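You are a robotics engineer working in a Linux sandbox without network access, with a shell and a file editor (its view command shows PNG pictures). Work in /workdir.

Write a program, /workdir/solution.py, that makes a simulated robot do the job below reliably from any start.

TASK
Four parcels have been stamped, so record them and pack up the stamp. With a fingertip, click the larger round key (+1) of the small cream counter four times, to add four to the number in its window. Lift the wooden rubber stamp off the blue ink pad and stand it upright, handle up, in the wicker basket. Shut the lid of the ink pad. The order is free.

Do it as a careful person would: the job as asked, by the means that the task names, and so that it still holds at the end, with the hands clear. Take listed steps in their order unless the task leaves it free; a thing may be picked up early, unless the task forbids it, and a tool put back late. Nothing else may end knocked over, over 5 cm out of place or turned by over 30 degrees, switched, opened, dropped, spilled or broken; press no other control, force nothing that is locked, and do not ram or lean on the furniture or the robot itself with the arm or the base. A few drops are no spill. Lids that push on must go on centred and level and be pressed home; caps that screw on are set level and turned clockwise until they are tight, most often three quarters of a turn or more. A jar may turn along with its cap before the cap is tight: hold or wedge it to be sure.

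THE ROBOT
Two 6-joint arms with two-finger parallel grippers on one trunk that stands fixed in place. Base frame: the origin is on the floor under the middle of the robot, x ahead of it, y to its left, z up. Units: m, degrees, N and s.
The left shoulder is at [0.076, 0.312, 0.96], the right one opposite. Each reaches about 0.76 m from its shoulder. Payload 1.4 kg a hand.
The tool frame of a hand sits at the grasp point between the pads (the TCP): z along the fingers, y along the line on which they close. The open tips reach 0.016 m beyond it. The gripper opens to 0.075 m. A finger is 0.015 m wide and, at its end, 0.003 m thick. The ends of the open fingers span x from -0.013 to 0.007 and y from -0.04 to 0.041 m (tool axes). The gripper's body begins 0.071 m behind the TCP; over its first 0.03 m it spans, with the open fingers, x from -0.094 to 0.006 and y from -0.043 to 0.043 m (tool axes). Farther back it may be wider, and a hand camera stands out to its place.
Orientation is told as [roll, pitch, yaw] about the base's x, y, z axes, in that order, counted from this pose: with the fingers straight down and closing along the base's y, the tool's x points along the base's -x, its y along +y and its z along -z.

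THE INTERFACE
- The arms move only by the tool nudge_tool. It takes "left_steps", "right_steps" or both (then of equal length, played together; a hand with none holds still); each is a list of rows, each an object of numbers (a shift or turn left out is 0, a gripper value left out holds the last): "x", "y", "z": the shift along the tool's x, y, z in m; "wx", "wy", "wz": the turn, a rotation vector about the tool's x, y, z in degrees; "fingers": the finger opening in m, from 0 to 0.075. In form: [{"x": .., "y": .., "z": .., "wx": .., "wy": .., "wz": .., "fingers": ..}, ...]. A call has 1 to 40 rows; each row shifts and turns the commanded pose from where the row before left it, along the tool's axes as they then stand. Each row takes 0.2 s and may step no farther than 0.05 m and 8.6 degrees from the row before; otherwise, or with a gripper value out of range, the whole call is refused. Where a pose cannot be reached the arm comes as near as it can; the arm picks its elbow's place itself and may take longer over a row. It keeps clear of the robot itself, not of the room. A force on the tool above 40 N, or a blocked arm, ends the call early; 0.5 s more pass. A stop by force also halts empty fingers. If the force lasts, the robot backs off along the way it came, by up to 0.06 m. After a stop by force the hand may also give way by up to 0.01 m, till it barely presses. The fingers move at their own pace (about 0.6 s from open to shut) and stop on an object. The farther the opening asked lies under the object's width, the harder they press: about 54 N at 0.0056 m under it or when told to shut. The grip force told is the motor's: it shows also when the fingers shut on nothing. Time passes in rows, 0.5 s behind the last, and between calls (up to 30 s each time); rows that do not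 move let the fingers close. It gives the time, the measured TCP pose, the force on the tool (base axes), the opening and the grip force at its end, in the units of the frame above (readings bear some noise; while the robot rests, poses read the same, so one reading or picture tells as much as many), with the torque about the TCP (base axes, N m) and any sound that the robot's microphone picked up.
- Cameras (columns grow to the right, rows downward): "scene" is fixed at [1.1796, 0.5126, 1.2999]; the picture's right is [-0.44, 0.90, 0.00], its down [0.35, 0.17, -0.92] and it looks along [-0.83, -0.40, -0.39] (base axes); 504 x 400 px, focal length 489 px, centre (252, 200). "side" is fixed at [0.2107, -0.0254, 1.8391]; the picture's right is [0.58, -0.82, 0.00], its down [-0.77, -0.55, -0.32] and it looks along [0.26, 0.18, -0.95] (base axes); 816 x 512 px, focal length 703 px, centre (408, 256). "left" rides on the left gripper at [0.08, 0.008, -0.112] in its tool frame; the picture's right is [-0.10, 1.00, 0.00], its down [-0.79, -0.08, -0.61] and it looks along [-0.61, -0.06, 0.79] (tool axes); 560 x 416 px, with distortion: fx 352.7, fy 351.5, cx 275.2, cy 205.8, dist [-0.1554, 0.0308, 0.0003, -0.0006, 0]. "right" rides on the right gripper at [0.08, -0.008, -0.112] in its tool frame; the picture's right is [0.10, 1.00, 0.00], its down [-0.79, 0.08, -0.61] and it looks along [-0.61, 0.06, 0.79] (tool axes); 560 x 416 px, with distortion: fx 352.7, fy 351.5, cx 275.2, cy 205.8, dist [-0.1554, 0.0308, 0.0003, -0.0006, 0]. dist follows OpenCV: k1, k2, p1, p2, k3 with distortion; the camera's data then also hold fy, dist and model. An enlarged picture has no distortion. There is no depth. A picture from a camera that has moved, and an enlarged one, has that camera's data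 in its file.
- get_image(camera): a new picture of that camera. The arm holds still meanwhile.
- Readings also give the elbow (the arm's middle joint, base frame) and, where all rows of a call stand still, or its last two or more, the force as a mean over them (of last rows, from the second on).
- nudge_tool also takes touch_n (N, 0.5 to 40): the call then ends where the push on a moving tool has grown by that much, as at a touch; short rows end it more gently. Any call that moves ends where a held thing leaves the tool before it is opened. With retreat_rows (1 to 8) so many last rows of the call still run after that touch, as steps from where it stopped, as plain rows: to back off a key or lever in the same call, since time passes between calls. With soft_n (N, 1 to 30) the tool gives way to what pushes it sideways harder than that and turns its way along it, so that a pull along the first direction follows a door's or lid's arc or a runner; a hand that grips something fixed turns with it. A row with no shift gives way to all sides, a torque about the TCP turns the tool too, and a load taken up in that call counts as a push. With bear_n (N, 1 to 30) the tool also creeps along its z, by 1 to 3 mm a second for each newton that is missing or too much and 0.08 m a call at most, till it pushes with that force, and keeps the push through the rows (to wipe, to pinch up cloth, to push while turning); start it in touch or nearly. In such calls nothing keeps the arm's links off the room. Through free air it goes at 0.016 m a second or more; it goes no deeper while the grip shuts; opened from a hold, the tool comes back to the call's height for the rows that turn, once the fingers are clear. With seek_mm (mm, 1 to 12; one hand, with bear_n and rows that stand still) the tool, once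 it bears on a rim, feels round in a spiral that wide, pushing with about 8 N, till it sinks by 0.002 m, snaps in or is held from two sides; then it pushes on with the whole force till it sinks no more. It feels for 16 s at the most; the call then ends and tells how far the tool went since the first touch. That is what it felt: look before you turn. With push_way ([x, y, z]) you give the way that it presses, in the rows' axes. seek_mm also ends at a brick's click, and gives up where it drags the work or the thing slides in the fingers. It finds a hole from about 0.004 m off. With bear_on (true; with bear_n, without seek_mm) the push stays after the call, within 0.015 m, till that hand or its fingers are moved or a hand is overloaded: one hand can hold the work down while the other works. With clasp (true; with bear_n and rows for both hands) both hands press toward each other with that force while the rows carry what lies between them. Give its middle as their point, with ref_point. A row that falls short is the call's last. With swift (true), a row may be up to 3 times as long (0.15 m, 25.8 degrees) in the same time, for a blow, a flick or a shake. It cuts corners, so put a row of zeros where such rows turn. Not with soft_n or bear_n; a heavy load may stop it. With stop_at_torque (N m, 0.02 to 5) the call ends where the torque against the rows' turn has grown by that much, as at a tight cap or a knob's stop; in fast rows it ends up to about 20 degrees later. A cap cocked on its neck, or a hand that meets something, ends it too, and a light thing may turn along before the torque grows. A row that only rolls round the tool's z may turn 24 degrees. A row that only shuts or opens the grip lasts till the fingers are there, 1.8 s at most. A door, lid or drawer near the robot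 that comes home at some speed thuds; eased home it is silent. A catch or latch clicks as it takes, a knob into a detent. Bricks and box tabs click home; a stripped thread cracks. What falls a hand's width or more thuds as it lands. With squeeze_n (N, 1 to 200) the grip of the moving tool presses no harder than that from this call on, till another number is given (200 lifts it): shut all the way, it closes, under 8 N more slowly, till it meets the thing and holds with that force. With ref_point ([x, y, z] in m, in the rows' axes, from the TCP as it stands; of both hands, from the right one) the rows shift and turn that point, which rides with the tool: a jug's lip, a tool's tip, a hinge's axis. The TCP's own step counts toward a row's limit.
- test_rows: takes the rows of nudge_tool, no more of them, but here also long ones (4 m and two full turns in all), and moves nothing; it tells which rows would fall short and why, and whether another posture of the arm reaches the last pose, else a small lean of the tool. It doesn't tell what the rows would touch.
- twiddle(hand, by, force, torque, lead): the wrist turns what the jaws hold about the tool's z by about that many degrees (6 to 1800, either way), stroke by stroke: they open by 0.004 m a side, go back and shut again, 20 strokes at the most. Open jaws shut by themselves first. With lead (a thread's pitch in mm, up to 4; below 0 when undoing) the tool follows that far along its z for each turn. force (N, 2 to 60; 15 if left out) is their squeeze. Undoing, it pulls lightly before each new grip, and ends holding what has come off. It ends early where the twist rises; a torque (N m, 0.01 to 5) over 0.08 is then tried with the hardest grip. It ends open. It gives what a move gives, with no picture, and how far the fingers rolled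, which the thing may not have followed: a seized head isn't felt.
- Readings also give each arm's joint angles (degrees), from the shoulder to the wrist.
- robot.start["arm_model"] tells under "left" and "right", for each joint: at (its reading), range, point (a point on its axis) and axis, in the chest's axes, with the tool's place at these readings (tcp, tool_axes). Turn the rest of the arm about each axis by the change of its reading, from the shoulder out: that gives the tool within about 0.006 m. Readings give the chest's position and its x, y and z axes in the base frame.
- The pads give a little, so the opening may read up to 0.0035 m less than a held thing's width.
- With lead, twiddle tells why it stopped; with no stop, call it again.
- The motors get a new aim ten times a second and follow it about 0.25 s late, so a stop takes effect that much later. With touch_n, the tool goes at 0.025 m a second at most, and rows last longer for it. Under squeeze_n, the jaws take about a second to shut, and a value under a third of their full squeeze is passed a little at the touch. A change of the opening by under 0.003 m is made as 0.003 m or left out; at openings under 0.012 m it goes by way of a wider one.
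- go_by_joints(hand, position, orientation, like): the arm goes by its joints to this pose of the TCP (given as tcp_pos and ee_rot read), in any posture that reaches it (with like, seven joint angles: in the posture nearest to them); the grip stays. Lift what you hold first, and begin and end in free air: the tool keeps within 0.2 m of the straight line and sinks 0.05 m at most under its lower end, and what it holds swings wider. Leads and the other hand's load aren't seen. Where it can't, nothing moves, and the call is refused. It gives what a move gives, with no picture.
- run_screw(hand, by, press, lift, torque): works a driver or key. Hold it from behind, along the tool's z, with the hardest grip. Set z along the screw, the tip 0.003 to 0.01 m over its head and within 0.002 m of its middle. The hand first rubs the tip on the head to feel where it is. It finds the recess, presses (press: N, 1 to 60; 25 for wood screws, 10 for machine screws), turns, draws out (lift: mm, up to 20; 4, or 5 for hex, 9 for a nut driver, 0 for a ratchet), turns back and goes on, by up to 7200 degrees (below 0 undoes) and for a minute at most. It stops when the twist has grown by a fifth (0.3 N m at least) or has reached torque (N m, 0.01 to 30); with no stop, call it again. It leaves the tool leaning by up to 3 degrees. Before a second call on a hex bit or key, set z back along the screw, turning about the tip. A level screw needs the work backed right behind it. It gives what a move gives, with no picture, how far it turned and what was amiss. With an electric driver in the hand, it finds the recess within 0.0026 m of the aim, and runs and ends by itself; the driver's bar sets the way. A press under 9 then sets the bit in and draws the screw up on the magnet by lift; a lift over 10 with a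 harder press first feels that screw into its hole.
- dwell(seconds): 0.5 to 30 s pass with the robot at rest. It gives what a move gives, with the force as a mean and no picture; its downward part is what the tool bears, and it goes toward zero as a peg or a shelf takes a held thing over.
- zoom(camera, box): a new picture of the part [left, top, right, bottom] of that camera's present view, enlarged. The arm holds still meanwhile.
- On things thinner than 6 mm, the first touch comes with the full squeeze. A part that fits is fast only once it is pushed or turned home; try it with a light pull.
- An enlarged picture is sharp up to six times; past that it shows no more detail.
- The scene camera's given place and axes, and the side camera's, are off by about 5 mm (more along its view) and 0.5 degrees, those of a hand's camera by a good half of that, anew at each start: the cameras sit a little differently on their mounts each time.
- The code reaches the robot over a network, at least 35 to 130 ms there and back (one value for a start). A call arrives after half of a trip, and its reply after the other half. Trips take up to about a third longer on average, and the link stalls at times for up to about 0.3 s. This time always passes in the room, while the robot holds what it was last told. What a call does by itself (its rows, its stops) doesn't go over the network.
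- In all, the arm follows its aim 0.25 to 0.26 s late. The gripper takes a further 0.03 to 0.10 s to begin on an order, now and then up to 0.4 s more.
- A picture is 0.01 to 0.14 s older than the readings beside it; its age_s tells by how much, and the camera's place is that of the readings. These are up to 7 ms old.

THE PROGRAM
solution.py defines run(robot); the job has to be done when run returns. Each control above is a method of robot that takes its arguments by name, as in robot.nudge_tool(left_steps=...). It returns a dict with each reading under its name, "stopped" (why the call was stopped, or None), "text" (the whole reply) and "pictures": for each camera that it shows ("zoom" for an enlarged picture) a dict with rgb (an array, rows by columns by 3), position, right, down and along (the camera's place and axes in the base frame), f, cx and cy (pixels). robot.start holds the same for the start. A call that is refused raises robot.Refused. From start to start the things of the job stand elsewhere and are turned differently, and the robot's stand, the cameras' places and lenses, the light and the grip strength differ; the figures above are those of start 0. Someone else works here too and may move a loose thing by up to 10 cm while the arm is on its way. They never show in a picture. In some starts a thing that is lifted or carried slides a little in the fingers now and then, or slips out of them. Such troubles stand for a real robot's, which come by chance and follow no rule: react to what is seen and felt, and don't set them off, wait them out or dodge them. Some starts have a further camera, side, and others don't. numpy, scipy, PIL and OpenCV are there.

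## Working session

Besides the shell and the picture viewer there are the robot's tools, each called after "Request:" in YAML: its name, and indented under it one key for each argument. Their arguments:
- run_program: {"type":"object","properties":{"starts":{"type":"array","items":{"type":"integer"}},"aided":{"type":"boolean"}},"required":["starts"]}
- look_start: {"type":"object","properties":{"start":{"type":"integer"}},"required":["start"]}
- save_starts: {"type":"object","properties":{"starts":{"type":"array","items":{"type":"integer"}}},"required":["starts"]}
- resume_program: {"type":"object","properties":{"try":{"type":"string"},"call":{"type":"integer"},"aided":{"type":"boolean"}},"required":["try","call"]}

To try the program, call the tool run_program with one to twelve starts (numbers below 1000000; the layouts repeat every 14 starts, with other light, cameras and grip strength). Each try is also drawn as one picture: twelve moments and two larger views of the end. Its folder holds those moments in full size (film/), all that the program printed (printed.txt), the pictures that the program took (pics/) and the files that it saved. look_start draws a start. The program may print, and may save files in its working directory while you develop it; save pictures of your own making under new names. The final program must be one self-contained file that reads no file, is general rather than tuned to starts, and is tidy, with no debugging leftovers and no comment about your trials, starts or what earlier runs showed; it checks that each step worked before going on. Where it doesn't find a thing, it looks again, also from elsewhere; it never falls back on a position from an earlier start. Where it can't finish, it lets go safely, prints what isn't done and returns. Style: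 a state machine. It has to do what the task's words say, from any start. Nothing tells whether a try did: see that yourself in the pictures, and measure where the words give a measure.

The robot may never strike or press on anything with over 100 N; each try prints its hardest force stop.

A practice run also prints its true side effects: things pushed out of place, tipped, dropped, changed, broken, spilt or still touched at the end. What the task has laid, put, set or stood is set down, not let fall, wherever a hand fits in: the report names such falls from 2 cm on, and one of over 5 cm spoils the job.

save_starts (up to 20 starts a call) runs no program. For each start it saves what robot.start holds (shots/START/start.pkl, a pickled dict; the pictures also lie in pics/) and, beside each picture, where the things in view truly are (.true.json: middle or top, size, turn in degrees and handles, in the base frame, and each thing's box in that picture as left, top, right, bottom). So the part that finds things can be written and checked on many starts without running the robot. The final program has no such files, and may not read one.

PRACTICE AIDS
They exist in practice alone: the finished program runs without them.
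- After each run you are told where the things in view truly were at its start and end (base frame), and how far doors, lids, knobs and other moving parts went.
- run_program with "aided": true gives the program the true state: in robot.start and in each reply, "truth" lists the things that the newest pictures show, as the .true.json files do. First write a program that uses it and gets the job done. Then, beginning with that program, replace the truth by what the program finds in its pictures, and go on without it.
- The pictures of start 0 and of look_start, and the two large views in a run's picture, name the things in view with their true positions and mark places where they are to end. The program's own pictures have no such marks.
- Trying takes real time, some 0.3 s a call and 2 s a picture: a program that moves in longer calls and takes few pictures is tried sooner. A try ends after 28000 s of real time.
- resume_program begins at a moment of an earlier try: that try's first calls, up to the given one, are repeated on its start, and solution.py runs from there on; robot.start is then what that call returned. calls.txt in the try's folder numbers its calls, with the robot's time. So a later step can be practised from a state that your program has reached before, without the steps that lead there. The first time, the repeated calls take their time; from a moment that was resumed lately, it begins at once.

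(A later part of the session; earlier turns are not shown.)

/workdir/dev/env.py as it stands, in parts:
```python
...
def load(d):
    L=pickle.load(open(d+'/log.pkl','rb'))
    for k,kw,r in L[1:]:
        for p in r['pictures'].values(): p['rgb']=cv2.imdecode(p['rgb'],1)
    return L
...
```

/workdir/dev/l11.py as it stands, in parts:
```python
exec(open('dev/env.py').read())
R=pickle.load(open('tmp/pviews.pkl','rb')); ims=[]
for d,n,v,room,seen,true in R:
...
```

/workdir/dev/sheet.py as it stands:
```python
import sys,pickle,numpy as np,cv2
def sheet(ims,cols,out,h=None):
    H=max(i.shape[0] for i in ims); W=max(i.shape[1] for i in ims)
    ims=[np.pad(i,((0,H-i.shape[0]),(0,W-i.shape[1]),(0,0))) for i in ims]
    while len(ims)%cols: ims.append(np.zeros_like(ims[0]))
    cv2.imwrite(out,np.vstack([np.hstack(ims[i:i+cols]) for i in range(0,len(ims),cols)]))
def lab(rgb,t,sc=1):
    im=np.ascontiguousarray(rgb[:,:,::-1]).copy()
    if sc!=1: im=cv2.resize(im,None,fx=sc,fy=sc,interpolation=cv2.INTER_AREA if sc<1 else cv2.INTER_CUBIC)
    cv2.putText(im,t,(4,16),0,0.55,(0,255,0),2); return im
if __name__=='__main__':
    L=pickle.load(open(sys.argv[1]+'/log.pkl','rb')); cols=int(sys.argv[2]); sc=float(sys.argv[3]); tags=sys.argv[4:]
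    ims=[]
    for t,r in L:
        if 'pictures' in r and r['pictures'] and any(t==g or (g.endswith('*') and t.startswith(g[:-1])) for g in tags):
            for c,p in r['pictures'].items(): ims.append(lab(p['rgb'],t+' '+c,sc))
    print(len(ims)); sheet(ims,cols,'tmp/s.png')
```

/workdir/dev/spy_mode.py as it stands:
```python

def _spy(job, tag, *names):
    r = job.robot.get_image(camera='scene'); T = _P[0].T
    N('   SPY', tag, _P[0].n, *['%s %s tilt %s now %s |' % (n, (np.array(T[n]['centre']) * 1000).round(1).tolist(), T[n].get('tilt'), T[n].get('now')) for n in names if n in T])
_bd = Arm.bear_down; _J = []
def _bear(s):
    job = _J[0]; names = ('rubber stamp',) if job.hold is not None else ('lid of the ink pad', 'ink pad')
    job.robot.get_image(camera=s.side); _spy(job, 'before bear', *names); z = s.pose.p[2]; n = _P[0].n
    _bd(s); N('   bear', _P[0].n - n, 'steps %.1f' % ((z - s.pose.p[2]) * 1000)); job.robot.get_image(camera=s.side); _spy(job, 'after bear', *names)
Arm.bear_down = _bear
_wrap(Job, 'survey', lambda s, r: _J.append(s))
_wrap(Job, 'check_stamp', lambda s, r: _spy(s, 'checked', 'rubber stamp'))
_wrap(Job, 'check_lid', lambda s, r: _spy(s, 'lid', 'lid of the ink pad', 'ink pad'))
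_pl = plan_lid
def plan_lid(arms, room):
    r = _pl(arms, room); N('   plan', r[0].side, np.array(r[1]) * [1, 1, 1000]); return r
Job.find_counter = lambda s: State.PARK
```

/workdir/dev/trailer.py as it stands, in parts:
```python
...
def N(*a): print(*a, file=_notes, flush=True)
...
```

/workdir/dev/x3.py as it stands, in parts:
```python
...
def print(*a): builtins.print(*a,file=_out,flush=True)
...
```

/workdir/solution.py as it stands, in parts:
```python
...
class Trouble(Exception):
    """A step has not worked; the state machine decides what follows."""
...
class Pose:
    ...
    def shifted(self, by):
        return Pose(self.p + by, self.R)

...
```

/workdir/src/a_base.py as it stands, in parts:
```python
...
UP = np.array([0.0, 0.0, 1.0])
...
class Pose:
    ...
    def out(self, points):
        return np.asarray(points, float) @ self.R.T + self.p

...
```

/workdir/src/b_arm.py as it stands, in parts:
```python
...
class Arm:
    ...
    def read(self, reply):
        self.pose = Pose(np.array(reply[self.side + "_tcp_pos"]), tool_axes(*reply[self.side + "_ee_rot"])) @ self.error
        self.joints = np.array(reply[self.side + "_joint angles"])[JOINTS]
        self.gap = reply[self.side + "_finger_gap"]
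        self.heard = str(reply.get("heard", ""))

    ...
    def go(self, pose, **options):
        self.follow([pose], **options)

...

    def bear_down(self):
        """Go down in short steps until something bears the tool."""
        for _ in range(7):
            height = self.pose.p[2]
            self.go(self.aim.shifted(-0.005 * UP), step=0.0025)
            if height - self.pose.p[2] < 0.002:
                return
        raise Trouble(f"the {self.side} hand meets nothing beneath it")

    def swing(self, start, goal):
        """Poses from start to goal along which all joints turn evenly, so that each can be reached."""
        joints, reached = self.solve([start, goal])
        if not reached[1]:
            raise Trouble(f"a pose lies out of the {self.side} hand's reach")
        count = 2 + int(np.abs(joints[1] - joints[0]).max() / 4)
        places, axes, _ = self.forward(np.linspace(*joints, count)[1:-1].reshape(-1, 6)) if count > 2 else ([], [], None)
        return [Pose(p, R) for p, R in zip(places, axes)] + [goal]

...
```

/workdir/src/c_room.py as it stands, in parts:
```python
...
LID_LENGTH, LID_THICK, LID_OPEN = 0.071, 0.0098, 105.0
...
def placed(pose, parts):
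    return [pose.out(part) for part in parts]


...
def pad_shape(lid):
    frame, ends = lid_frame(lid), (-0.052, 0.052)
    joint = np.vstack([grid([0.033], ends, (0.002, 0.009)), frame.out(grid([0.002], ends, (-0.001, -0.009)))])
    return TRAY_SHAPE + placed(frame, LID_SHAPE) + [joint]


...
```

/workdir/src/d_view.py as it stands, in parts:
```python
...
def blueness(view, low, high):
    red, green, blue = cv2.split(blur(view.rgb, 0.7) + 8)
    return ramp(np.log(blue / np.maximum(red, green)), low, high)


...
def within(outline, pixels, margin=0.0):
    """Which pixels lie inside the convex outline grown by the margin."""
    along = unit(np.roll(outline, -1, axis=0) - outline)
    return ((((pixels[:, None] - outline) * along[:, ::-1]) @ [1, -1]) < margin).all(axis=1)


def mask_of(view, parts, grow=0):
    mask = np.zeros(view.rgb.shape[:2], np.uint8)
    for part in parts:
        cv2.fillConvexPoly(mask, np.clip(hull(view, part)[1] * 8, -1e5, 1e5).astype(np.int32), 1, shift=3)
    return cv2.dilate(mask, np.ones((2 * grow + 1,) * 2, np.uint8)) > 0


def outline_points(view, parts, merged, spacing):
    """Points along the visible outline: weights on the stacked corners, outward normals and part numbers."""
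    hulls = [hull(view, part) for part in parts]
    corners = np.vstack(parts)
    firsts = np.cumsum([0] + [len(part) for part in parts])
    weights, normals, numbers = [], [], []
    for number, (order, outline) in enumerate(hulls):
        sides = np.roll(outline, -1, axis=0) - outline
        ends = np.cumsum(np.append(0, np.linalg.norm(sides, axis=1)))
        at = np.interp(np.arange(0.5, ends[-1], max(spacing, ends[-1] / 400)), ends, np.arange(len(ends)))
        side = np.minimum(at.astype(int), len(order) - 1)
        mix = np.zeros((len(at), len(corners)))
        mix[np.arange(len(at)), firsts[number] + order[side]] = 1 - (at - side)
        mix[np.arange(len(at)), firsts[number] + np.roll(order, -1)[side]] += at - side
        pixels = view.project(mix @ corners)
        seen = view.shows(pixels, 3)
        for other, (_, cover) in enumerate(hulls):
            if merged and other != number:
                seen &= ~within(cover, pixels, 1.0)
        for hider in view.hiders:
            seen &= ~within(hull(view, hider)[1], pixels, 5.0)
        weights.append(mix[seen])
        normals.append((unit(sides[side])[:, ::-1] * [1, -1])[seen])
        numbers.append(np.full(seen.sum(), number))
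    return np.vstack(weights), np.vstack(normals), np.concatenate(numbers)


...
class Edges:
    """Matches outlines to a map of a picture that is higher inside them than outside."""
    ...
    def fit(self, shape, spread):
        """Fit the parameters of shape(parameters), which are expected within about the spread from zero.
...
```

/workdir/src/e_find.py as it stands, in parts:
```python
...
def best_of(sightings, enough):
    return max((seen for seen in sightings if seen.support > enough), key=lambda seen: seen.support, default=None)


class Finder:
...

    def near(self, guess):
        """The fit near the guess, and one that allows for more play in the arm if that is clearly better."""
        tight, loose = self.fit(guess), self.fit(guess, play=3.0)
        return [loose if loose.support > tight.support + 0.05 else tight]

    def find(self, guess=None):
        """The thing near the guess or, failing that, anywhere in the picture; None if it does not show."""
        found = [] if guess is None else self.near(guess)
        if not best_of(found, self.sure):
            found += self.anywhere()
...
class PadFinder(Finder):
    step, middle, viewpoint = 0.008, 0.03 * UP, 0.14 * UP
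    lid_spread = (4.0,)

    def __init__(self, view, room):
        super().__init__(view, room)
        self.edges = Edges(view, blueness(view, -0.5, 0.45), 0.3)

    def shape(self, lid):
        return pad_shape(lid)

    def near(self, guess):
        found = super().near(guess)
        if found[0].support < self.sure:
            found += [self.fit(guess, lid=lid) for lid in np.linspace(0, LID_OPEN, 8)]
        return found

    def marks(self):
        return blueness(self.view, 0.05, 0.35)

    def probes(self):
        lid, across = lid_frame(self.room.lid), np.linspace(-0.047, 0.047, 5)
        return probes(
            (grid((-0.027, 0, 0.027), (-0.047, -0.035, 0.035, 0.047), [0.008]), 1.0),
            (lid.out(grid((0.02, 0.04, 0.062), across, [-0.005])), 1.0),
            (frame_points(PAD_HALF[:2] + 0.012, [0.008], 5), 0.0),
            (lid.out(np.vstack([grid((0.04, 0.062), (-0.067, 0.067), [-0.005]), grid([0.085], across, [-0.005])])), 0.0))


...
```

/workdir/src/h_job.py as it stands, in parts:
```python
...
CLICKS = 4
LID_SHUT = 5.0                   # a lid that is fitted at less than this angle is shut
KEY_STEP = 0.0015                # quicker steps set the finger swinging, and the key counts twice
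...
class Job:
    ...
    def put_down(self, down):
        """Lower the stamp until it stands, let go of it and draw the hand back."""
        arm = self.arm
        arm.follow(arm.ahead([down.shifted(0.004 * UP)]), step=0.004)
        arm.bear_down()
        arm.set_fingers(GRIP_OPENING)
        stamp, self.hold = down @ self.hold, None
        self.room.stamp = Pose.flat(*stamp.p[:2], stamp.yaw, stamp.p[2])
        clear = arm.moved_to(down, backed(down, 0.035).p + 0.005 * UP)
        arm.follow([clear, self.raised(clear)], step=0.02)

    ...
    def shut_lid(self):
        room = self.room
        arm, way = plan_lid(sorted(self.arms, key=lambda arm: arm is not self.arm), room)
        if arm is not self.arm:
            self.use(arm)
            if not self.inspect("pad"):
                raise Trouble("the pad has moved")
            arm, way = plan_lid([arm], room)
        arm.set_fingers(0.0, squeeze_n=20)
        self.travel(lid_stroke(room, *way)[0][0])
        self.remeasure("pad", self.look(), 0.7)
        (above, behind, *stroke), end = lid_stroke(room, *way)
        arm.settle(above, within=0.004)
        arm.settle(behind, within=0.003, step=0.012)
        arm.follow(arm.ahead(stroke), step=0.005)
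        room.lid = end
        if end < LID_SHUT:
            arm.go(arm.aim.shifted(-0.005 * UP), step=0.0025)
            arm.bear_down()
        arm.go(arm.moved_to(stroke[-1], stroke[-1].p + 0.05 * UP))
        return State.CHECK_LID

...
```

View /workdir/tmp/s.png

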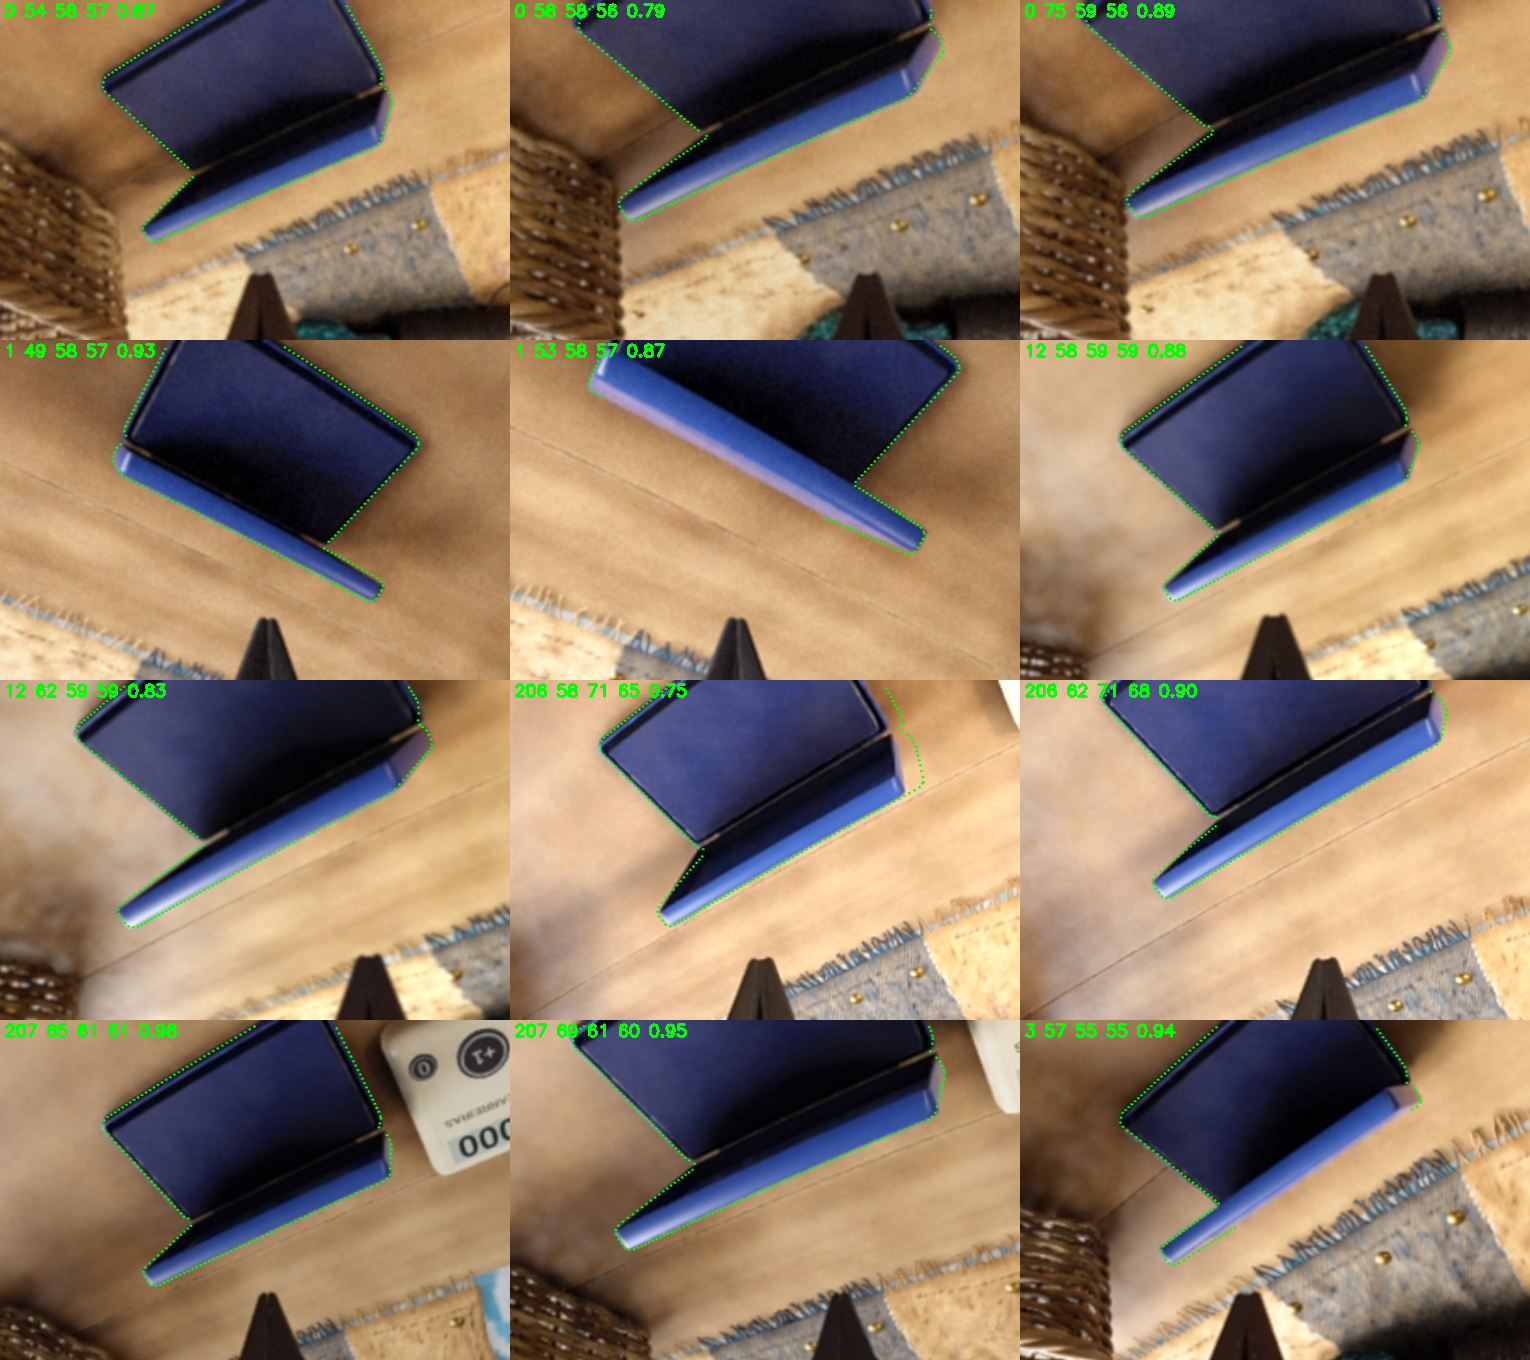

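```bash
cd /workdir && python3 - <<'E'
s=open('src/d_view.py').read()
s=s.replace("seen &= ~within(cover, pixels, 1.0)","seen &= ~within(cover, pixels, 1.0 if other < number else -0.5)")
open('src/d_view.py','w').write(s)
s=open('src/e_find.py').read()
s=s.replace('''    step, middle, viewpoint = 0.008, 0.03 * UP, 0.14 * UP
    lid_spread = (4.0,)

    def __init__(self, view, room):
        super().__init__(view, room)
        self.edges = Edges(view, blueness(view, -0.5, 0.45), 0.3)
''','''    step, middle, viewpoint = 0.008, 0.03 * UP, 0.14 * UP
    sure = 0.85
    lid_spread = (4.0,)

    def __init__(self, view, room):
        super().__init__(view, room)
        self.edges = Edges(view, blueness(view, -0.5, 0.45), 0.3)
        self.blue = blueness(view, 0.05, 0.35)
''')
s=s.replace('''    def near(self, guess):
        found = super().near(guess)
        if found[0].support < self.sure:
            found += [self.fit(guess, lid=lid) for lid in np.linspace(0, LID_OPEN, 8)]
        return found

    def marks(self):
        return blueness(self.view, 0.05, 0.35)
''','''    def fit(self, *guess, **spreads):
        """Blue that is left over where the lid can swing speaks against a fit."""
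        seen = super().fit(*guess, **spreads)
        pose = seen.error @ seen.pose
        covered = mask_of(self.view, placed(pose, pad_shape(seen.lid)), 3)
        swept = mask_of(self.view, [pose.out(np.vstack(sum(map(pad_shape, np.linspace(0, LID_OPEN, 4)), [])))])
        return replace(seen, support=seen.support - 2 * self.blue[swept & ~covered].sum() / max(covered.sum(), 1))

    def near(self, guess):
        found = super().near(guess)
        if found[0].support < self.sure:
            found += [self.fit(guess, lid=lid, play=2.0) for lid in np.linspace(0, LID_OPEN, 11)]
        return found

    def marks(self):
        return self.blue
''')
open('src/e_find.py','w').write(s)
E
cat > dev/l12.py <<'E'
exec(open('dev/env.py').read())
R=pickle.load(open('tmp/pviews.pkl','rb'))
def one(a):
    d,n,v,room,seen,true=a; s=f'{d[5:]:>4} {n:3d} true {true:5.1f}'; bad=False
    for lid in (0,30,60,85,105):
        room=replace(room,lid=lid); r=best_of(PadFinder(v,room).near(room.pad),0)
        s+=f' | {r.lid:5.1f} {r.support:.2f}' if r else ' | none'
        bad|=(r is None or abs(r.lid-true)>5)
    return s+(' <<<' if bad else '')
with Pool(2) as p: print('\n'.join(p.map(one,R)))
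E
export OMP_NUM_THREADS=1 OPENBLAS_NUM_THREADS=1; time python3 dev/l12.py
```

```text
   0  43 true 105.1 | 105.3 1.00 | 105.3 1.00 | 105.3 1.00 | 105.3 1.00 | 105.3 1.00
   0  47 true 105.1 | 106.5 0.98 | 106.5 0.98 | 106.5 0.98 | 106.5 0.98 | 106.5 0.98
   0  54 true  58.0 |  57.4 0.88 |  57.4 0.88 |  57.0 0.87 |  57.4 0.88 |  57.4 0.88
   0  58 true  58.0 |  54.7 0.86 |  54.7 0.86 |  54.7 0.86 |  54.7 0.86 |  54.7 0.86
   0  71 true  58.6 |  57.8 0.89 |  57.8 0.89 |  57.8 0.89 |  57.8 0.89 |  57.8 0.89
   0  75 true  58.6 |  55.6 0.87 |  55.6 0.87 |  57.0 0.87 |  55.6 0.87 |  55.6 0.87
   0  88 true  -0.0 |   0.6 1.00 |   0.6 1.00 |   0.6 1.00 |   0.6 1.00 |   0.6 1.00
   1  39 true 105.1 | 104.0 0.99 | 104.0 0.99 | 104.0 0.99 | 104.0 0.99 | 104.3 0.99
   1  43 true 105.1 | 104.9 0.99 | 104.9 0.99 | 104.9 0.99 | 104.9 0.99 | 104.8 0.99
   1  49 true  58.5 |  57.8 0.94 |  57.8 0.94 |  57.1 0.92 |  57.8 0.94 |  57.8 0.94
   1  53 true  58.5 |  56.5 0.95 |  56.5 0.95 |  58.1 0.92 |  56.5 0.95 |  56.5 0.95
   1  65 true  -0.0 |   1.8 0.87 |   0.7 0.88 |   0.7 0.88 |   0.7 0.88 |   0.7 0.88
   1  67 true  -0.0 |   0.2 0.99 |  -2.5 1.00 |  -2.5 1.00 |  -2.5 1.00 |  -2.5 1.00
  12  47 true 105.1 | 106.0 0.99 | 106.0 0.99 | 106.0 0.99 | 106.0 0.99 | 105.8 1.00
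  12  51 true 105.1 | 105.7 0.98 | 105.7 0.98 | 105.7 0.98 | 105.7 0.98 | 105.7 0.98
  12  58 true  59.4 |  60.4 0.88 |  60.4 0.88 |  59.0 0.87 |  60.4 0.88 |  60.4 0.88
  12  62 true  59.4 |  59.0 0.82 |  59.0 0.82 |  58.9 0.83 |  59.0 0.82 |  59.0 0.82
  12  77 true  -0.0 |   2.5 0.85 |   2.4 0.85 |   2.4 0.85 |   2.4 0.85 |   2.4 0.85
  12  79 true  -0.0 |   2.1 0.85 |  10.6 0.81 |  10.6 0.81 |  10.6 0.81 |  10.6 0.81 <<<
 206  45 true 105.1 | 104.4 0.99 | 104.4 0.99 | 104.4 0.99 | 104.4 0.99 | 104.9 0.99
 206  49 true 105.1 | 105.0 0.98 | 105.0 0.98 | 105.0 0.98 | 105.0 0.98 | 105.1 0.98
 206  58 true  71.1 |  70.9 0.97 |  70.9 0.97 |  70.9 0.97 |  73.7 0.96 |  70.9 0.97
 206  62 true  71.1 |  68.0 0.84 |  68.0 0.84 |  68.0 0.84 |  68.0 0.84 |  68.0 0.84
 206  75 true   2.3 |  -1.0 0.97 |   0.4 0.99 |   0.4 0.99 |   0.4 0.99 |   0.4 0.99
 207  55 true 105.1 | 104.3 0.99 | 104.3 0.99 | 104.3 0.99 | 104.3 0.99 | 104.3 0.99
 207  59 true 105.1 | 105.5 0.98 | 105.5 0.98 | 105.5 0.98 | 105.5 0.98 | 105.4 0.99
 207  65 true  61.4 |  62.6 0.99 |  62.6 0.99 |  60.6 0.97 |  62.6 0.99 |  62.6 0.99
 207  69 true  61.4 |  60.4 0.95 |  60.4 0.95 |  60.1 0.96 |  60.4 0.95 |  60.4 0.95
 207  81 true  -0.0 |   1.0 0.98 |   0.8 0.98 |   0.8 0.98 |   0.8 0.98 |   0.8 0.98
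   3  47 true 105.1 | 105.8 0.98 | 105.8 0.98 | 105.8 0.98 | 105.8 0.98 | 106.0 0.98
   3  51 true 105.1 | 105.6 0.96 | 105.6 0.96 | 105.6 0.96 | 105.6 0.96 | 105.7 0.95
   3  57 true  55.0 |  54.1 0.95 |  54.1 0.95 |  55.0 0.93 |  54.1 0.95 |  54.1 0.95
   3  61 true  55.0 |  53.9 0.93 |  53.9 0.93 |  55.3 0.91 |  53.9 0.93 |  53.9 0.93
   3  73 true  -0.0 |  -0.2 0.98 |  -0.8 0.99 |  -0.8 0.99 |  -0.8 0.99 |  -0.8 0.99
real	1m5.386s
user	1m57.181s
sys	0m0.459s
```

```bash
cd /workdir && python3 - <<'E'
s=open('src/b_arm.py').read()
i=s.index('    def bear_down(self):'); j=s.index('    def swing(')
s=s[:i]+'''    def bear_down(self, press):
        """Go down in short steps until something holds the tool back by so many metres."""
        lag = self.pose.p[2] - self.aim.p[2]
        for _ in range(9):
            self.go(self.aim.shifted(-0.005 * UP), step=0.0025)
            if self.pose.p[2] - self.aim.p[2] > lag + press:
                return
        raise Trouble(f"the {self.side} hand meets nothing beneath it")

'''+s[j:]
open('src/b_arm.py','w').write(s)
s=open('src/h_job.py').read()
s=s.replace('''step=0.004)
        arm.bear_down()''','''step=0.004)
        arm.bear_down(0.004)''')
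s=s.replace('''            arm.go(arm.aim.shifted(-0.005 * UP), step=0.0025)
            arm.bear_down()''','''            arm.bear_down(0.012)''')
s=s.replace("LID_SHUT = 5.0 ","LID_SHUT = 4.0 ")
open('src/h_job.py','w').write(s)
E
cat >> dev/trailer.py <<'E'
_pl = plan_lid
def plan_lid(arms, room):
    r = _pl(arms, room); N('   plan', r[0].side, np.array(r[1]) * [1, 1, 1000]); return r
E
sed -i '/^_pl = plan_lid/,+2d' dev/spy_mode.py
cat src/*.py dev/trailer.py > solution.py; python3 -c "import ast;ast.parse(open('solution.py').read())"
```

```text
(no output)
```

Request:
run_program:
  starts: [308,4519,77120,123457,250003,399998,512346,640011,777778,850005,901234,999983]

```text
start 308: the program ran to its end; ended at 178 s after 115 calls; force stops 0; side effects: none; picture: runs/023_start308/film.png
truly, at the start (base frame, m): row key of the counter middle [0.542, 0.208, 0.8], slid to -0.0 (shut 0.0, open 0.002); rubber stamp middle [0.582, 0.03, 0.831], turned -90.0 degrees; work basket top [0.576, -0.178, 0.788], turned 96.0 degrees; lid of the ink pad middle [0.633, 0.03, 0.822], turned to 105.1 degrees (shut 0.0, open 180.0); work basket middle [0.576, -0.178, 0.83], turned 96.0 degrees; ink pad middle [0.582, 0.03, 0.786], turned -90.0 degrees; zero key of the counter middle [0.536, 0.184, 0.8], slid to -0.0 (shut 0.0, open 0.002)
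truly, at the end (base frame, m): row key of the counter middle [0.541, 0.208, 0.8], slid to -0.0 (shut 0.0, open 0.002); rubber stamp middle [0.578, -0.18, 0.827], turned -101.0 degrees; work basket top [0.576, -0.178, 0.788], turned 96.0 degrees; lid of the ink pad middle [0.583, 0.029, 0.795], turned to -0.0 degrees (shut 0.0, open 180.0); zero key of the counter middle [0.536, 0.184, 0.8], slid to -0.0 (shut 0.0, open 0.002); row counter middle [0.56, 0.2, 0.79], turned -90.0 degrees; work basket middle [0.576, -0.178, 0.83], turned 96.0 degrees
truly, parts that move: row key of the counter slides from 0 (shut) to 2 (open) mm: -0 at the start, -0 to 1.2 on the way, -0 at the end; lid of the ink pad turns from 0 (shut) to 180 (open) degrees: 105.1 at the start, -0 to 105.1 on the way, -0 at the end; zero key of the counter slides from 0 (shut) to 2 (open) mm: -0 at the start, -0 to -0 on the way, -0 at the end
Done.

start 4519: the program ran to its end; ended at 173 s after 130 calls; force stops 0; side effects: none; picture: runs/023_start4519/film.png
truly, at the start (base frame, m): row key of the counter middle [0.542, 0.158, 0.8], slid to -0.0 (shut 0.0, open 0.002); rubber stamp middle [0.53, 0.053, 0.831], turned -90.0 degrees; work basket top [0.628, -0.212, 0.788], turned -80.0 degrees; lid of the ink pad middle [0.581, 0.053, 0.822], turned to 105.1 degrees (shut 0.0, open 180.0); zero key of the counter middle [0.536, 0.134, 0.8], slid to -0.0 (shut 0.0, open 0.002); ink pad middle [0.53, 0.053, 0.786], turned -90.0 degrees; row counter middle [0.56, 0.15, 0.79], turned -90.0 degrees; work basket middle [0.628, -0.212, 0.83], turned -80.0 degrees
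truly, at the end (base frame, m): row key of the counter middle [0.544, 0.157, 0.8], slid to -0.0 (shut 0.0, open 0.002); rubber stamp middle [0.623, -0.215, 0.827], turned -103.0 degrees; work basket top [0.628, -0.212, 0.788], turned -80.0 degrees; lid of the ink pad middle [0.53, 0.053, 0.795], turned to -0.0 degrees (shut 0.0, open 180.0); zero key of the counter middle [0.538, 0.133, 0.8], slid to -0.0 (shut 0.0, open 0.002); row counter middle [0.562, 0.149, 0.79], turned -90.0 degrees; work basket middle [0.628, -0.212, 0.83], turned -80.0 degrees
truly, parts that move: row key of the counter slides from 0 (shut) to 2 (open) mm: -0 at the start, -0 to 1 on the way, -0 at the end; lid of the ink pad turns from 0 (shut) to 180 (open) degrees: 105.1 at the start, -0 to 105.1 on the way, -0 at the end; zero key of the counter slides from 0 (shut) to 2 (open) mm: -0 at the start, -0 to -0 on the way, -0 at the end
Done.

start 77120: the program ran to its end; ended at 157 s after 109 calls; force stops 0; side effects: none; picture: runs/023_start77120/film.png
truly, at the start (base frame, m): row key of the counter middle [0.492, 0.208, 0.8], slid to -0.0 (shut 0.0, open 0.002); rubber stamp middle [0.48, -0.125, 0.831], turned -90.0 degrees; work basket top [0.513, -0.512, 0.788], turned 110.0 degrees; lid of the ink pad middle [0.531, -0.125, 0.822], turned to 105.1 degrees (shut 0.0, open 180.0); zero key of the counter middle [0.486, 0.184, 0.8], slid to -0.0 (shut 0.0, open 0.002); ink pad middle [0.48, -0.125, 0.786], turned -90.0 degrees; row counter middle [0.51, 0.2, 0.79], turned -90.0 degrees; work basket middle [0.513, -0.512, 0.83], turned 110.0 degrees
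truly, at the end (base frame, m): row key of the counter middle [0.491, 0.208, 0.8], slid to -0.0 (shut 0.0, open 0.002); rubber stamp middle [0.511, -0.515, 0.827], turned -110.0 degrees; work basket top [0.513, -0.512, 0.788], turned 110.0 degrees; lid of the ink pad middle [0.479, -0.125, 0.795], turned to -0.0 degrees (shut 0.0, open 180.0); work basket middle [0.513, -0.512, 0.83], turned 110.0 degrees; zero key of the counter middle [0.486, 0.184, 0.8], slid to -0.0 (shut 0.0, open 0.002); row counter middle [0.51, 0.2, 0.79], turned -90.0 degrees; ink pad middle [0.479, -0.125, 0.786], turned -91.0 degrees
truly, parts that move: row key of the counter slides from 0 (shut) to 2 (open) mm: -0 at the start, -0 to 0.9 on the way, -0 at the end; lid of the ink pad turns from 0 (shut) to 180 (open) degrees: 105.1 at the start, -0 to 105.1 on the way, -0 at the end; zero key of the counter slides from 0 (shut) to 2 (open) mm: -0 at the start, -0 to -0 on the way, -0 at the end; kitchen scale tare button slides from 0 (shut) to 2 (open) mm: -0 at the start, -0 to -0 on the way, -0 at the end
Done.

start 123457: the program ran to its end; ended at 145 s after 112 calls; force stops 0; side effects: none; picture: runs/023_start123457/film.png
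truly, at the start (base frame, m): row key of the counter middle [0.492, 0.208, 0.8], slid to -0.0 (shut 0.0, open 0.002); rubber stamp middle [0.449, 0.03, 0.831], turned -90.0 degrees; work basket top [0.431, -0.175, 0.788], turned 90.0 degrees; lid of the ink pad middle [0.5, 0.03, 0.822], turned to 105.1 degrees (shut 0.0, open 180.0); work basket middle [0.431, -0.175, 0.83], turned 90.0 degrees; zero key of the counter middle [0.486, 0.184, 0.8], slid to -0.0 (shut 0.0, open 0.002); ink pad middle [0.449, 0.03, 0.786], turned -90.0 degrees; row counter middle [0.51, 0.2, 0.79], turned -90.0 degrees
truly, at the end (base frame, m): row key of the counter middle [0.491, 0.208, 0.8], slid to -0.0 (shut 0.0, open 0.002); rubber stamp middle [0.429, -0.177, 0.827], turned -112.0 degrees; work basket top [0.431, -0.175, 0.788], turned 90.0 degrees; lid of the ink pad middle [0.448, 0.03, 0.795], turned to -0.0 degrees (shut 0.0, open 180.0); work basket middle [0.431, -0.175, 0.83], turned 90.0 degrees; zero key of the counter middle [0.485, 0.184, 0.8], slid to -0.0 (shut 0.0, open 0.002); row counter middle [0.509, 0.2, 0.79], turned -90.0 degrees
truly, parts that move: row key of the counter slides from 0 (shut) to 2 (open) mm: -0 at the start, -0 to 1.1 on the way, -0 at the end; lid of the ink pad turns from 0 (shut) to 180 (open) degrees: 105.1 at the start, -0 to 105.1 on the way, -0 at the end; zero key of the counter slides from 0 (shut) to 2 (open) mm: -0 at the start, -0 to -0 on the way, -0 at the end
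Done.

start 250003: the program ran to its end; ended at 160 s after 116 calls; force stops 0; side effects: none; picture: runs/023_start250003/film.png
truly, at the start (base frame, m): row key of the counter middle [0.492, 0.208, 0.8], slid to -0.0 (shut 0.0, open 0.002); rubber stamp middle [0.449, 0.03, 0.831], turned -90.0 degrees; work basket top [0.431, -0.175, 0.788], turned 90.0 degrees; lid of the ink pad middle [0.5, 0.03, 0.822], turned to 105.1 degrees (shut 0.0, open 180.0); work basket middle [0.431, -0.175, 0.83], turned 90.0 degrees; ink pad middle [0.449, 0.03, 0.786], turned -90.0 degrees; zero key of the counter middle [0.486, 0.184, 0.8], slid to -0.0 (shut 0.0, open 0.002); row counter middle [0.51, 0.2, 0.79], turned -90.0 degrees
truly, at the end (base frame, m): row key of the counter middle [0.492, 0.208, 0.8], slid to -0.0 (shut 0.0, open 0.002); rubber stamp middle [0.43, -0.179, 0.827], turned -111.0 degrees; work basket top [0.431, -0.175, 0.788], turned 90.0 degrees; lid of the ink pad middle [0.448, 0.03, 0.795], turned to -0.0 degrees (shut 0.0, open 180.0); work basket middle [0.431, -0.175, 0.83], turned 90.0 degrees; zero key of the counter middle [0.486, 0.184, 0.8], slid to -0.0 (shut 0.0, open 0.002); row counter middle [0.51, 0.2, 0.79], turned -90.0 degrees
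truly, parts that move: row key of the counter slides from 0 (shut) to 2 (open) mm: -0 at the start, -0 to 1 on the way, -0 at the end; lid of the ink pad turns from 0 (shut) to 180 (open) degrees: 105.1 at the start, -0 to 105.1 on the way, -0 at the end; zero key of the counter slides from 0 (shut) to 2 (open) mm: -0 at the start, -0 to -0 on the way, -0 at the end
Done.

start 399998: the program ran to its end; ended at 167 s after 116 calls; force stops 0; side effects: none; picture: runs/023_start399998/film.png
truly, at the start (base frame, m): row key of the counter middle [0.492, 0.258, 0.8], slid to -0.0 (shut 0.0, open 0.002); rubber stamp middle [0.48, 0.029, 0.831], turned -90.0 degrees; work basket top [0.556, -0.191, 0.788], turned 2.0 degrees; lid of the ink pad middle [0.531, 0.029, 0.822], turned to 105.1 degrees (shut 0.0, open 180.0); ink pad middle [0.48, 0.029, 0.786], turned -90.0 degrees; work basket middle [0.556, -0.191, 0.83], turned 2.0 degrees; zero key of the counter middle [0.486, 0.234, 0.8], slid to -0.0 (shut 0.0, open 0.002); row counter middle [0.51, 0.25, 0.79], turned -90.0 degrees
truly, at the end (base frame, m): row key of the counter middle [0.492, 0.258, 0.8], slid to -0.0 (shut 0.0, open 0.002); rubber stamp middle [0.539, -0.216, 0.827], turned -85.0 degrees; work basket top [0.556, -0.191, 0.788], turned 2.0 degrees; lid of the ink pad middle [0.48, 0.028, 0.795], turned to -0.0 degrees (shut 0.0, open 180.0); zero key of the counter middle [0.486, 0.234, 0.8], slid to -0.0 (shut 0.0, open 0.002); row counter middle [0.51, 0.25, 0.79], turned -90.0 degrees; work basket middle [0.556, -0.191, 0.83], turned 2.0 degrees
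truly, parts that move: row key of the counter slides from 0 (shut) to 2 (open) mm: -0 at the start, -0 to 1.1 on the way, -0 at the end; lid of the ink pad turns from 0 (shut) to 180 (open) degrees: 105.1 at the start, -0 to 105.1 on the way, -0 at the end; zero key of the counter slides from 0 (shut) to 2 (open) mm: -0 at the start, -0 to -0 on the way, -0 at the end; kitchen scale tare button slides from 0 (shut) to 2 (open) mm: -0 at the start, -0 to -0 on the way, -0 at the end
Done.

start 512346: the program ran to its end; ended at 133 s after 100 calls; force stops 0; side effects: none; picture: runs/023_start512346/film.png
truly, at the start (base frame, m): row key of the counter middle [0.442, 0.258, 0.8], slid to -0.0 (shut 0.0, open 0.002); rubber stamp middle [0.43, -0.104, 0.831], turned -90.0 degrees; work basket top [0.442, -0.358, 0.788], turned -143.0 degrees; lid of the ink pad middle [0.481, -0.104, 0.822], turned to 105.1 degrees (shut 0.0, open 180.0); zero key of the counter middle [0.436, 0.234, 0.8], slid to -0.0 (shut 0.0, open 0.002); row counter middle [0.46, 0.25, 0.79], turned -90.0 degrees; ink pad middle [0.43, -0.104, 0.786], turned -90.0 degrees; work basket middle [0.442, -0.358, 0.83], turned -143.0 degrees
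truly, at the end (base frame, m): row key of the counter middle [0.441, 0.258, 0.8], slid to -0.0 (shut 0.0, open 0.002); rubber stamp middle [0.441, -0.36, 0.827], turned -157.0 degrees; work basket top [0.442, -0.358, 0.788], turned -143.0 degrees; lid of the ink pad middle [0.43, -0.104, 0.795], turned to -0.0 degrees (shut 0.0, open 180.0); work basket middle [0.442, -0.358, 0.83], turned -143.0 degrees; zero key of the counter middle [0.435, 0.234, 0.8], slid to -0.0 (shut 0.0, open 0.002); row counter middle [0.459, 0.25, 0.79], turned -90.0 degrees; ink pad middle [0.43, -0.104, 0.786], turned -90.0 degrees; lever of the button press middle [0.643, 0.632, 1.087], turned to -0.0 degrees (shut 0.0, open 62.0)
truly, parts that move: row key of the counter slides from 0 (shut) to 2 (open) mm: -0 at the start, -0 to 0.8 on the way, -0 at the end; lid of the ink pad turns from 0 (shut) to 180 (open) degrees: 105.1 at the start, -0 to 105.1 on the way, -0 at the end; zero key of the counter slides from 0 (shut) to 2 (open) mm: -0 at the start, -0 to -0 on the way, -0 at the end; lever of the button press turns from 0 (shut) to 62 (open) degrees: -0 at the start, -0 to -0 on the way, -0 at the end; kitchen scale tare button slides from 0 (shut) to 2 (open) mm: -0 at the start, -0 to -0 on the way, -0 at the end
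Done.

start 640011: the program ran to its end; ended at 139 s after 102 calls; force stops 0; side effects: none; picture: runs/023_start640011/film.png
truly, at the start (base frame, m): row key of the counter middle [0.442, 0.158, 0.8], slid to -0.0 (shut 0.0, open 0.002); rubber stamp middle [0.43, -0.116, 0.831], turned -90.0 degrees; work basket top [0.405, -0.359, 0.788], turned 74.0 degrees; lid of the ink pad middle [0.481, -0.116, 0.822], turned to 105.1 degrees (shut 0.0, open 180.0); work basket middle [0.405, -0.359, 0.83], turned 74.0 degrees; ink pad middle [0.43, -0.116, 0.786], turned -90.0 degrees; zero key of the counter middle [0.436, 0.134, 0.8], slid to -0.0 (shut 0.0, open 0.002); row counter middle [0.46, 0.15, 0.79], turned -90.0 degrees
truly, at the end (base frame, m): row key of the counter middle [0.441, 0.159, 0.8], slid to -0.0 (shut 0.0, open 0.002); rubber stamp middle [0.406, -0.362, 0.827], turned -126.0 degrees; work basket top [0.405, -0.359, 0.788], turned 74.0 degrees; lid of the ink pad middle [0.43, -0.117, 0.795], turned to -0.0 degrees (shut 0.0, open 180.0); work basket middle [0.405, -0.359, 0.83], turned 74.0 degrees; zero key of the counter middle [0.435, 0.135, 0.8], slid to -0.0 (shut 0.0, open 0.002); row counter middle [0.459, 0.151, 0.79], turned -90.0 degrees; ink pad middle [0.43, -0.117, 0.786], turned -90.0 degrees
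truly, parts that move: row key of the counter slides from 0 (shut) to 2 (open) mm: -0 at the start, -0 to 1.2 on the way, -0 at the end; lid of the ink pad turns from 0 (shut) to 180 (open) degrees: 105.1 at the start, -0 to 105.2 on the way, -0 at the end; zero key of the counter slides from 0 (shut) to 2 (open) mm: -0 at the start, -0 to -0 on the way, -0 at the end; lever of the button press turns from 0 (shut) to 62 (open) degrees: -0 at the start, -0 to -0 on the way, -0 at the end; kitchen scale tare button slides from 0 (shut) to 2 (open) mm: -0 at the start, -0 to -0 on the way, -0 at the end
Done.

start 777778: the program ran to its end; ended at 146 s after 106 calls; force stops 0; side effects: none; picture: runs/023_start777778/film.png
truly, at the start (base frame, m): row key of the counter middle [0.492, 0.208, 0.8], slid to -0.0 (shut 0.0, open 0.002); rubber stamp middle [0.48, -0.125, 0.831], turned -90.0 degrees; work basket top [0.513, -0.512, 0.788], turned 110.0 degrees; lid of the ink pad middle [0.531, -0.125, 0.822], turned to 105.1 degrees (shut 0.0, open 180.0); zero key of the counter middle [0.486, 0.184, 0.8], slid to -0.0 (shut 0.0, open 0.002); row counter middle [0.51, 0.2, 0.79], turned -90.0 degrees; ink pad middle [0.48, -0.125, 0.786], turned -90.0 degrees; work basket middle [0.513, -0.512, 0.83], turned 110.0 degrees
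truly, at the end (base frame, m): row key of the counter middle [0.491, 0.208, 0.8], slid to -0.0 (shut 0.0, open 0.002); rubber stamp middle [0.509, -0.516, 0.827], turned -140.0 degrees; work basket top [0.513, -0.512, 0.788], turned 110.0 degrees; lid of the ink pad middle [0.479, -0.126, 0.795], turned to -0.0 degrees (shut 0.0, open 180.0); work basket middle [0.513, -0.512, 0.83], turned 110.0 degrees; zero key of the counter middle [0.485, 0.184, 0.8], slid to -0.0 (shut 0.0, open 0.002); row counter middle [0.509, 0.2, 0.79], turned -90.0 degrees; ink pad middle [0.479, -0.126, 0.786], turned -91.0 degrees
truly, parts that move: row key of the counter slides from 0 (shut) to 2 (open) mm: -0 at the start, -0 to 0.8 on the way, -0 at the end; lid of the ink pad turns from 0 (shut) to 180 (open) degrees: 105.1 at the start, -0 to 105.1 on the way, -0 at the end; zero key of the counter slides from 0 (shut) to 2 (open) mm: -0 at the start, -0 to -0 on the way, -0 at the end; kitchen scale tare button slides from 0 (shut) to 2 (open) mm: -0 at the start, -0 to -0 on the way, -0 at the end
Done.

start 850005: the program ran to its end; ended at 154 s after 108 calls; force stops 0; side effects: none; picture: runs/023_start850005/film.png
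truly, at the start (base frame, m): row key of the counter middle [0.492, 0.158, 0.8], slid to -0.0 (shut 0.0, open 0.002); rubber stamp middle [0.508, -0.02, 0.831], turned -90.0 degrees; work basket top [0.514, -0.266, 0.788], turned -61.0 degrees; lid of the ink pad middle [0.559, -0.02, 0.822], turned to 105.1 degrees (shut 0.0, open 180.0); work basket middle [0.514, -0.266, 0.83], turned -61.0 degrees; ink pad middle [0.508, -0.02, 0.786], turned -90.0 degrees; zero key of the counter middle [0.486, 0.134, 0.8], slid to -0.0 (shut 0.0, open 0.002); row counter middle [0.51, 0.15, 0.79], turned -90.0 degrees
truly, at the end (base frame, m): row key of the counter middle [0.492, 0.158, 0.8], slid to -0.0 (shut 0.0, open 0.002); rubber stamp middle [0.509, -0.274, 0.827], turned -88.0 degrees; work basket top [0.514, -0.266, 0.788], turned -61.0 degrees; lid of the ink pad middle [0.508, -0.02, 0.795], turned to -0.0 degrees (shut 0.0, open 180.0); work basket middle [0.514, -0.266, 0.83], turned -61.0 degrees; zero key of the counter middle [0.486, 0.134, 0.8], slid to -0.0 (shut 0.0, open 0.002); row counter middle [0.51, 0.15, 0.79], turned -90.0 degrees
truly, parts that move: row key of the counter slides from 0 (shut) to 2 (open) mm: -0 at the start, -0 to 1.2 on the way, -0 at the end; lid of the ink pad turns from 0 (shut) to 180 (open) degrees: 105.1 at the start, -0 to 105.1 on the way, -0 at the end; zero key of the counter slides from 0 (shut) to 2 (open) mm: -0 at the start, -0 to -0 on the way, -0 at the end; lever of the button press turns from 0 (shut) to 62 (open) degrees: -0 at the start, -0 to -0 on the way, -0 at the end; kitchen scale tare button slides from 0 (shut) to 2 (open) mm: -0 at the start, -0 to -0 on the way, -0 at the end
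Done.

start 901234: the program ran to its end; ended at 170 s after 124 calls; force stops 0; side effects: none; picture: runs/023_start901234/film.png
truly, at the start (base frame, m): row key of the counter middle [0.542, 0.258, 0.8], slid to -0.0 (shut 0.0, open 0.002); rubber stamp middle [0.53, 0.012, 0.831], turned -90.0 degrees; work basket top [0.599, -0.292, 0.788], turned 124.0 degrees; lid of the ink pad middle [0.581, 0.012, 0.822], turned to 105.1 degrees (shut 0.0, open 180.0); ink pad middle [0.53, 0.012, 0.786], turned -90.0 degrees; zero key of the counter middle [0.536, 0.234, 0.8], slid to -0.0 (shut 0.0, open 0.002); row counter middle [0.56, 0.25, 0.79], turned -90.0 degrees; work basket middle [0.599, -0.292, 0.83], turned 124.0 degrees
truly, at the end (base frame, m): row key of the counter middle [0.542, 0.258, 0.8], slid to -0.0 (shut 0.0, open 0.002); rubber stamp middle [0.601, -0.296, 0.827], turned -93.0 degrees; work basket top [0.599, -0.292, 0.788], turned 124.0 degrees; lid of the ink pad middle [0.531, 0.011, 0.795], turned to -0.0 degrees (shut 0.0, open 180.0); zero key of the counter middle [0.536, 0.234, 0.8], slid to -0.0 (shut 0.0, open 0.002); work basket middle [0.599, -0.292, 0.83], turned 124.0 degrees; row counter middle [0.56, 0.25, 0.79], turned -90.0 degrees
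truly, parts that move: row key of the counter slides from 0 (shut) to 2 (open) mm: -0 at the start, -0 to 1.1 on the way, -0 at the end; lid of the ink pad turns from 0 (shut) to 180 (open) degrees: 105.1 at the start, -0 to 105.1 on the way, -0 at the end; zero key of the counter slides from 0 (shut) to 2 (open) mm: -0 at the start, -0 to -0 on the way, -0 at the end; kitchen scale tare button slides from 0 (shut) to 2 (open) mm: -0 at the start, -0 to -0 on the way, -0 at the end
Done.

start 999983: the program ran to its end; ended at 142 s after 105 calls; force stops 0; side effects: none; picture: runs/023_start999983/film.png
truly, at the start (base frame, m): row key of the counter middle [0.492, 0.208, 0.8], slid to -0.0 (shut 0.0, open 0.002); rubber stamp middle [0.449, 0.03, 0.831], turned -90.0 degrees; work basket top [0.431, -0.175, 0.788], turned 90.0 degrees; lid of the ink pad middle [0.5, 0.03, 0.822], turned to 105.1 degrees (shut 0.0, open 180.0); work basket middle [0.431, -0.175, 0.83], turned 90.0 degrees; ink pad middle [0.449, 0.03, 0.786], turned -90.0 degrees; zero key of the counter middle [0.486, 0.184, 0.8], slid to -0.0 (shut 0.0, open 0.002); row counter middle [0.51, 0.2, 0.79], turned -90.0 degrees
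truly, at the end (base frame, m): row key of the counter middle [0.492, 0.208, 0.8], slid to -0.0 (shut 0.0, open 0.002); rubber stamp middle [0.432, -0.18, 0.827], turned -127.0 degrees; work basket top [0.431, -0.175, 0.788], turned 90.0 degrees; lid of the ink pad middle [0.448, 0.03, 0.795], turned to -0.0 degrees (shut 0.0, open 180.0); work basket middle [0.431, -0.175, 0.83], turned 90.0 degrees; zero key of the counter middle [0.486, 0.184, 0.8], slid to -0.0 (shut 0.0, open 0.002); row counter middle [0.51, 0.2, 0.79], turned -90.0 degrees
truly, parts that move: row key of the counter slides from 0 (shut) to 2 (open) mm: -0 at the start, -0 to 0.8 on the way, -0 at the end; lid of the ink pad turns from 0 (shut) to 180 (open) degrees: 105.1 at the start, -0 to 105.1 on the way, -0 at the end; zero key of the counter slides from 0 (shut) to 2 (open) mm: -0 at the start, -0 to -0 on the way, -0 at the end
Done.
```

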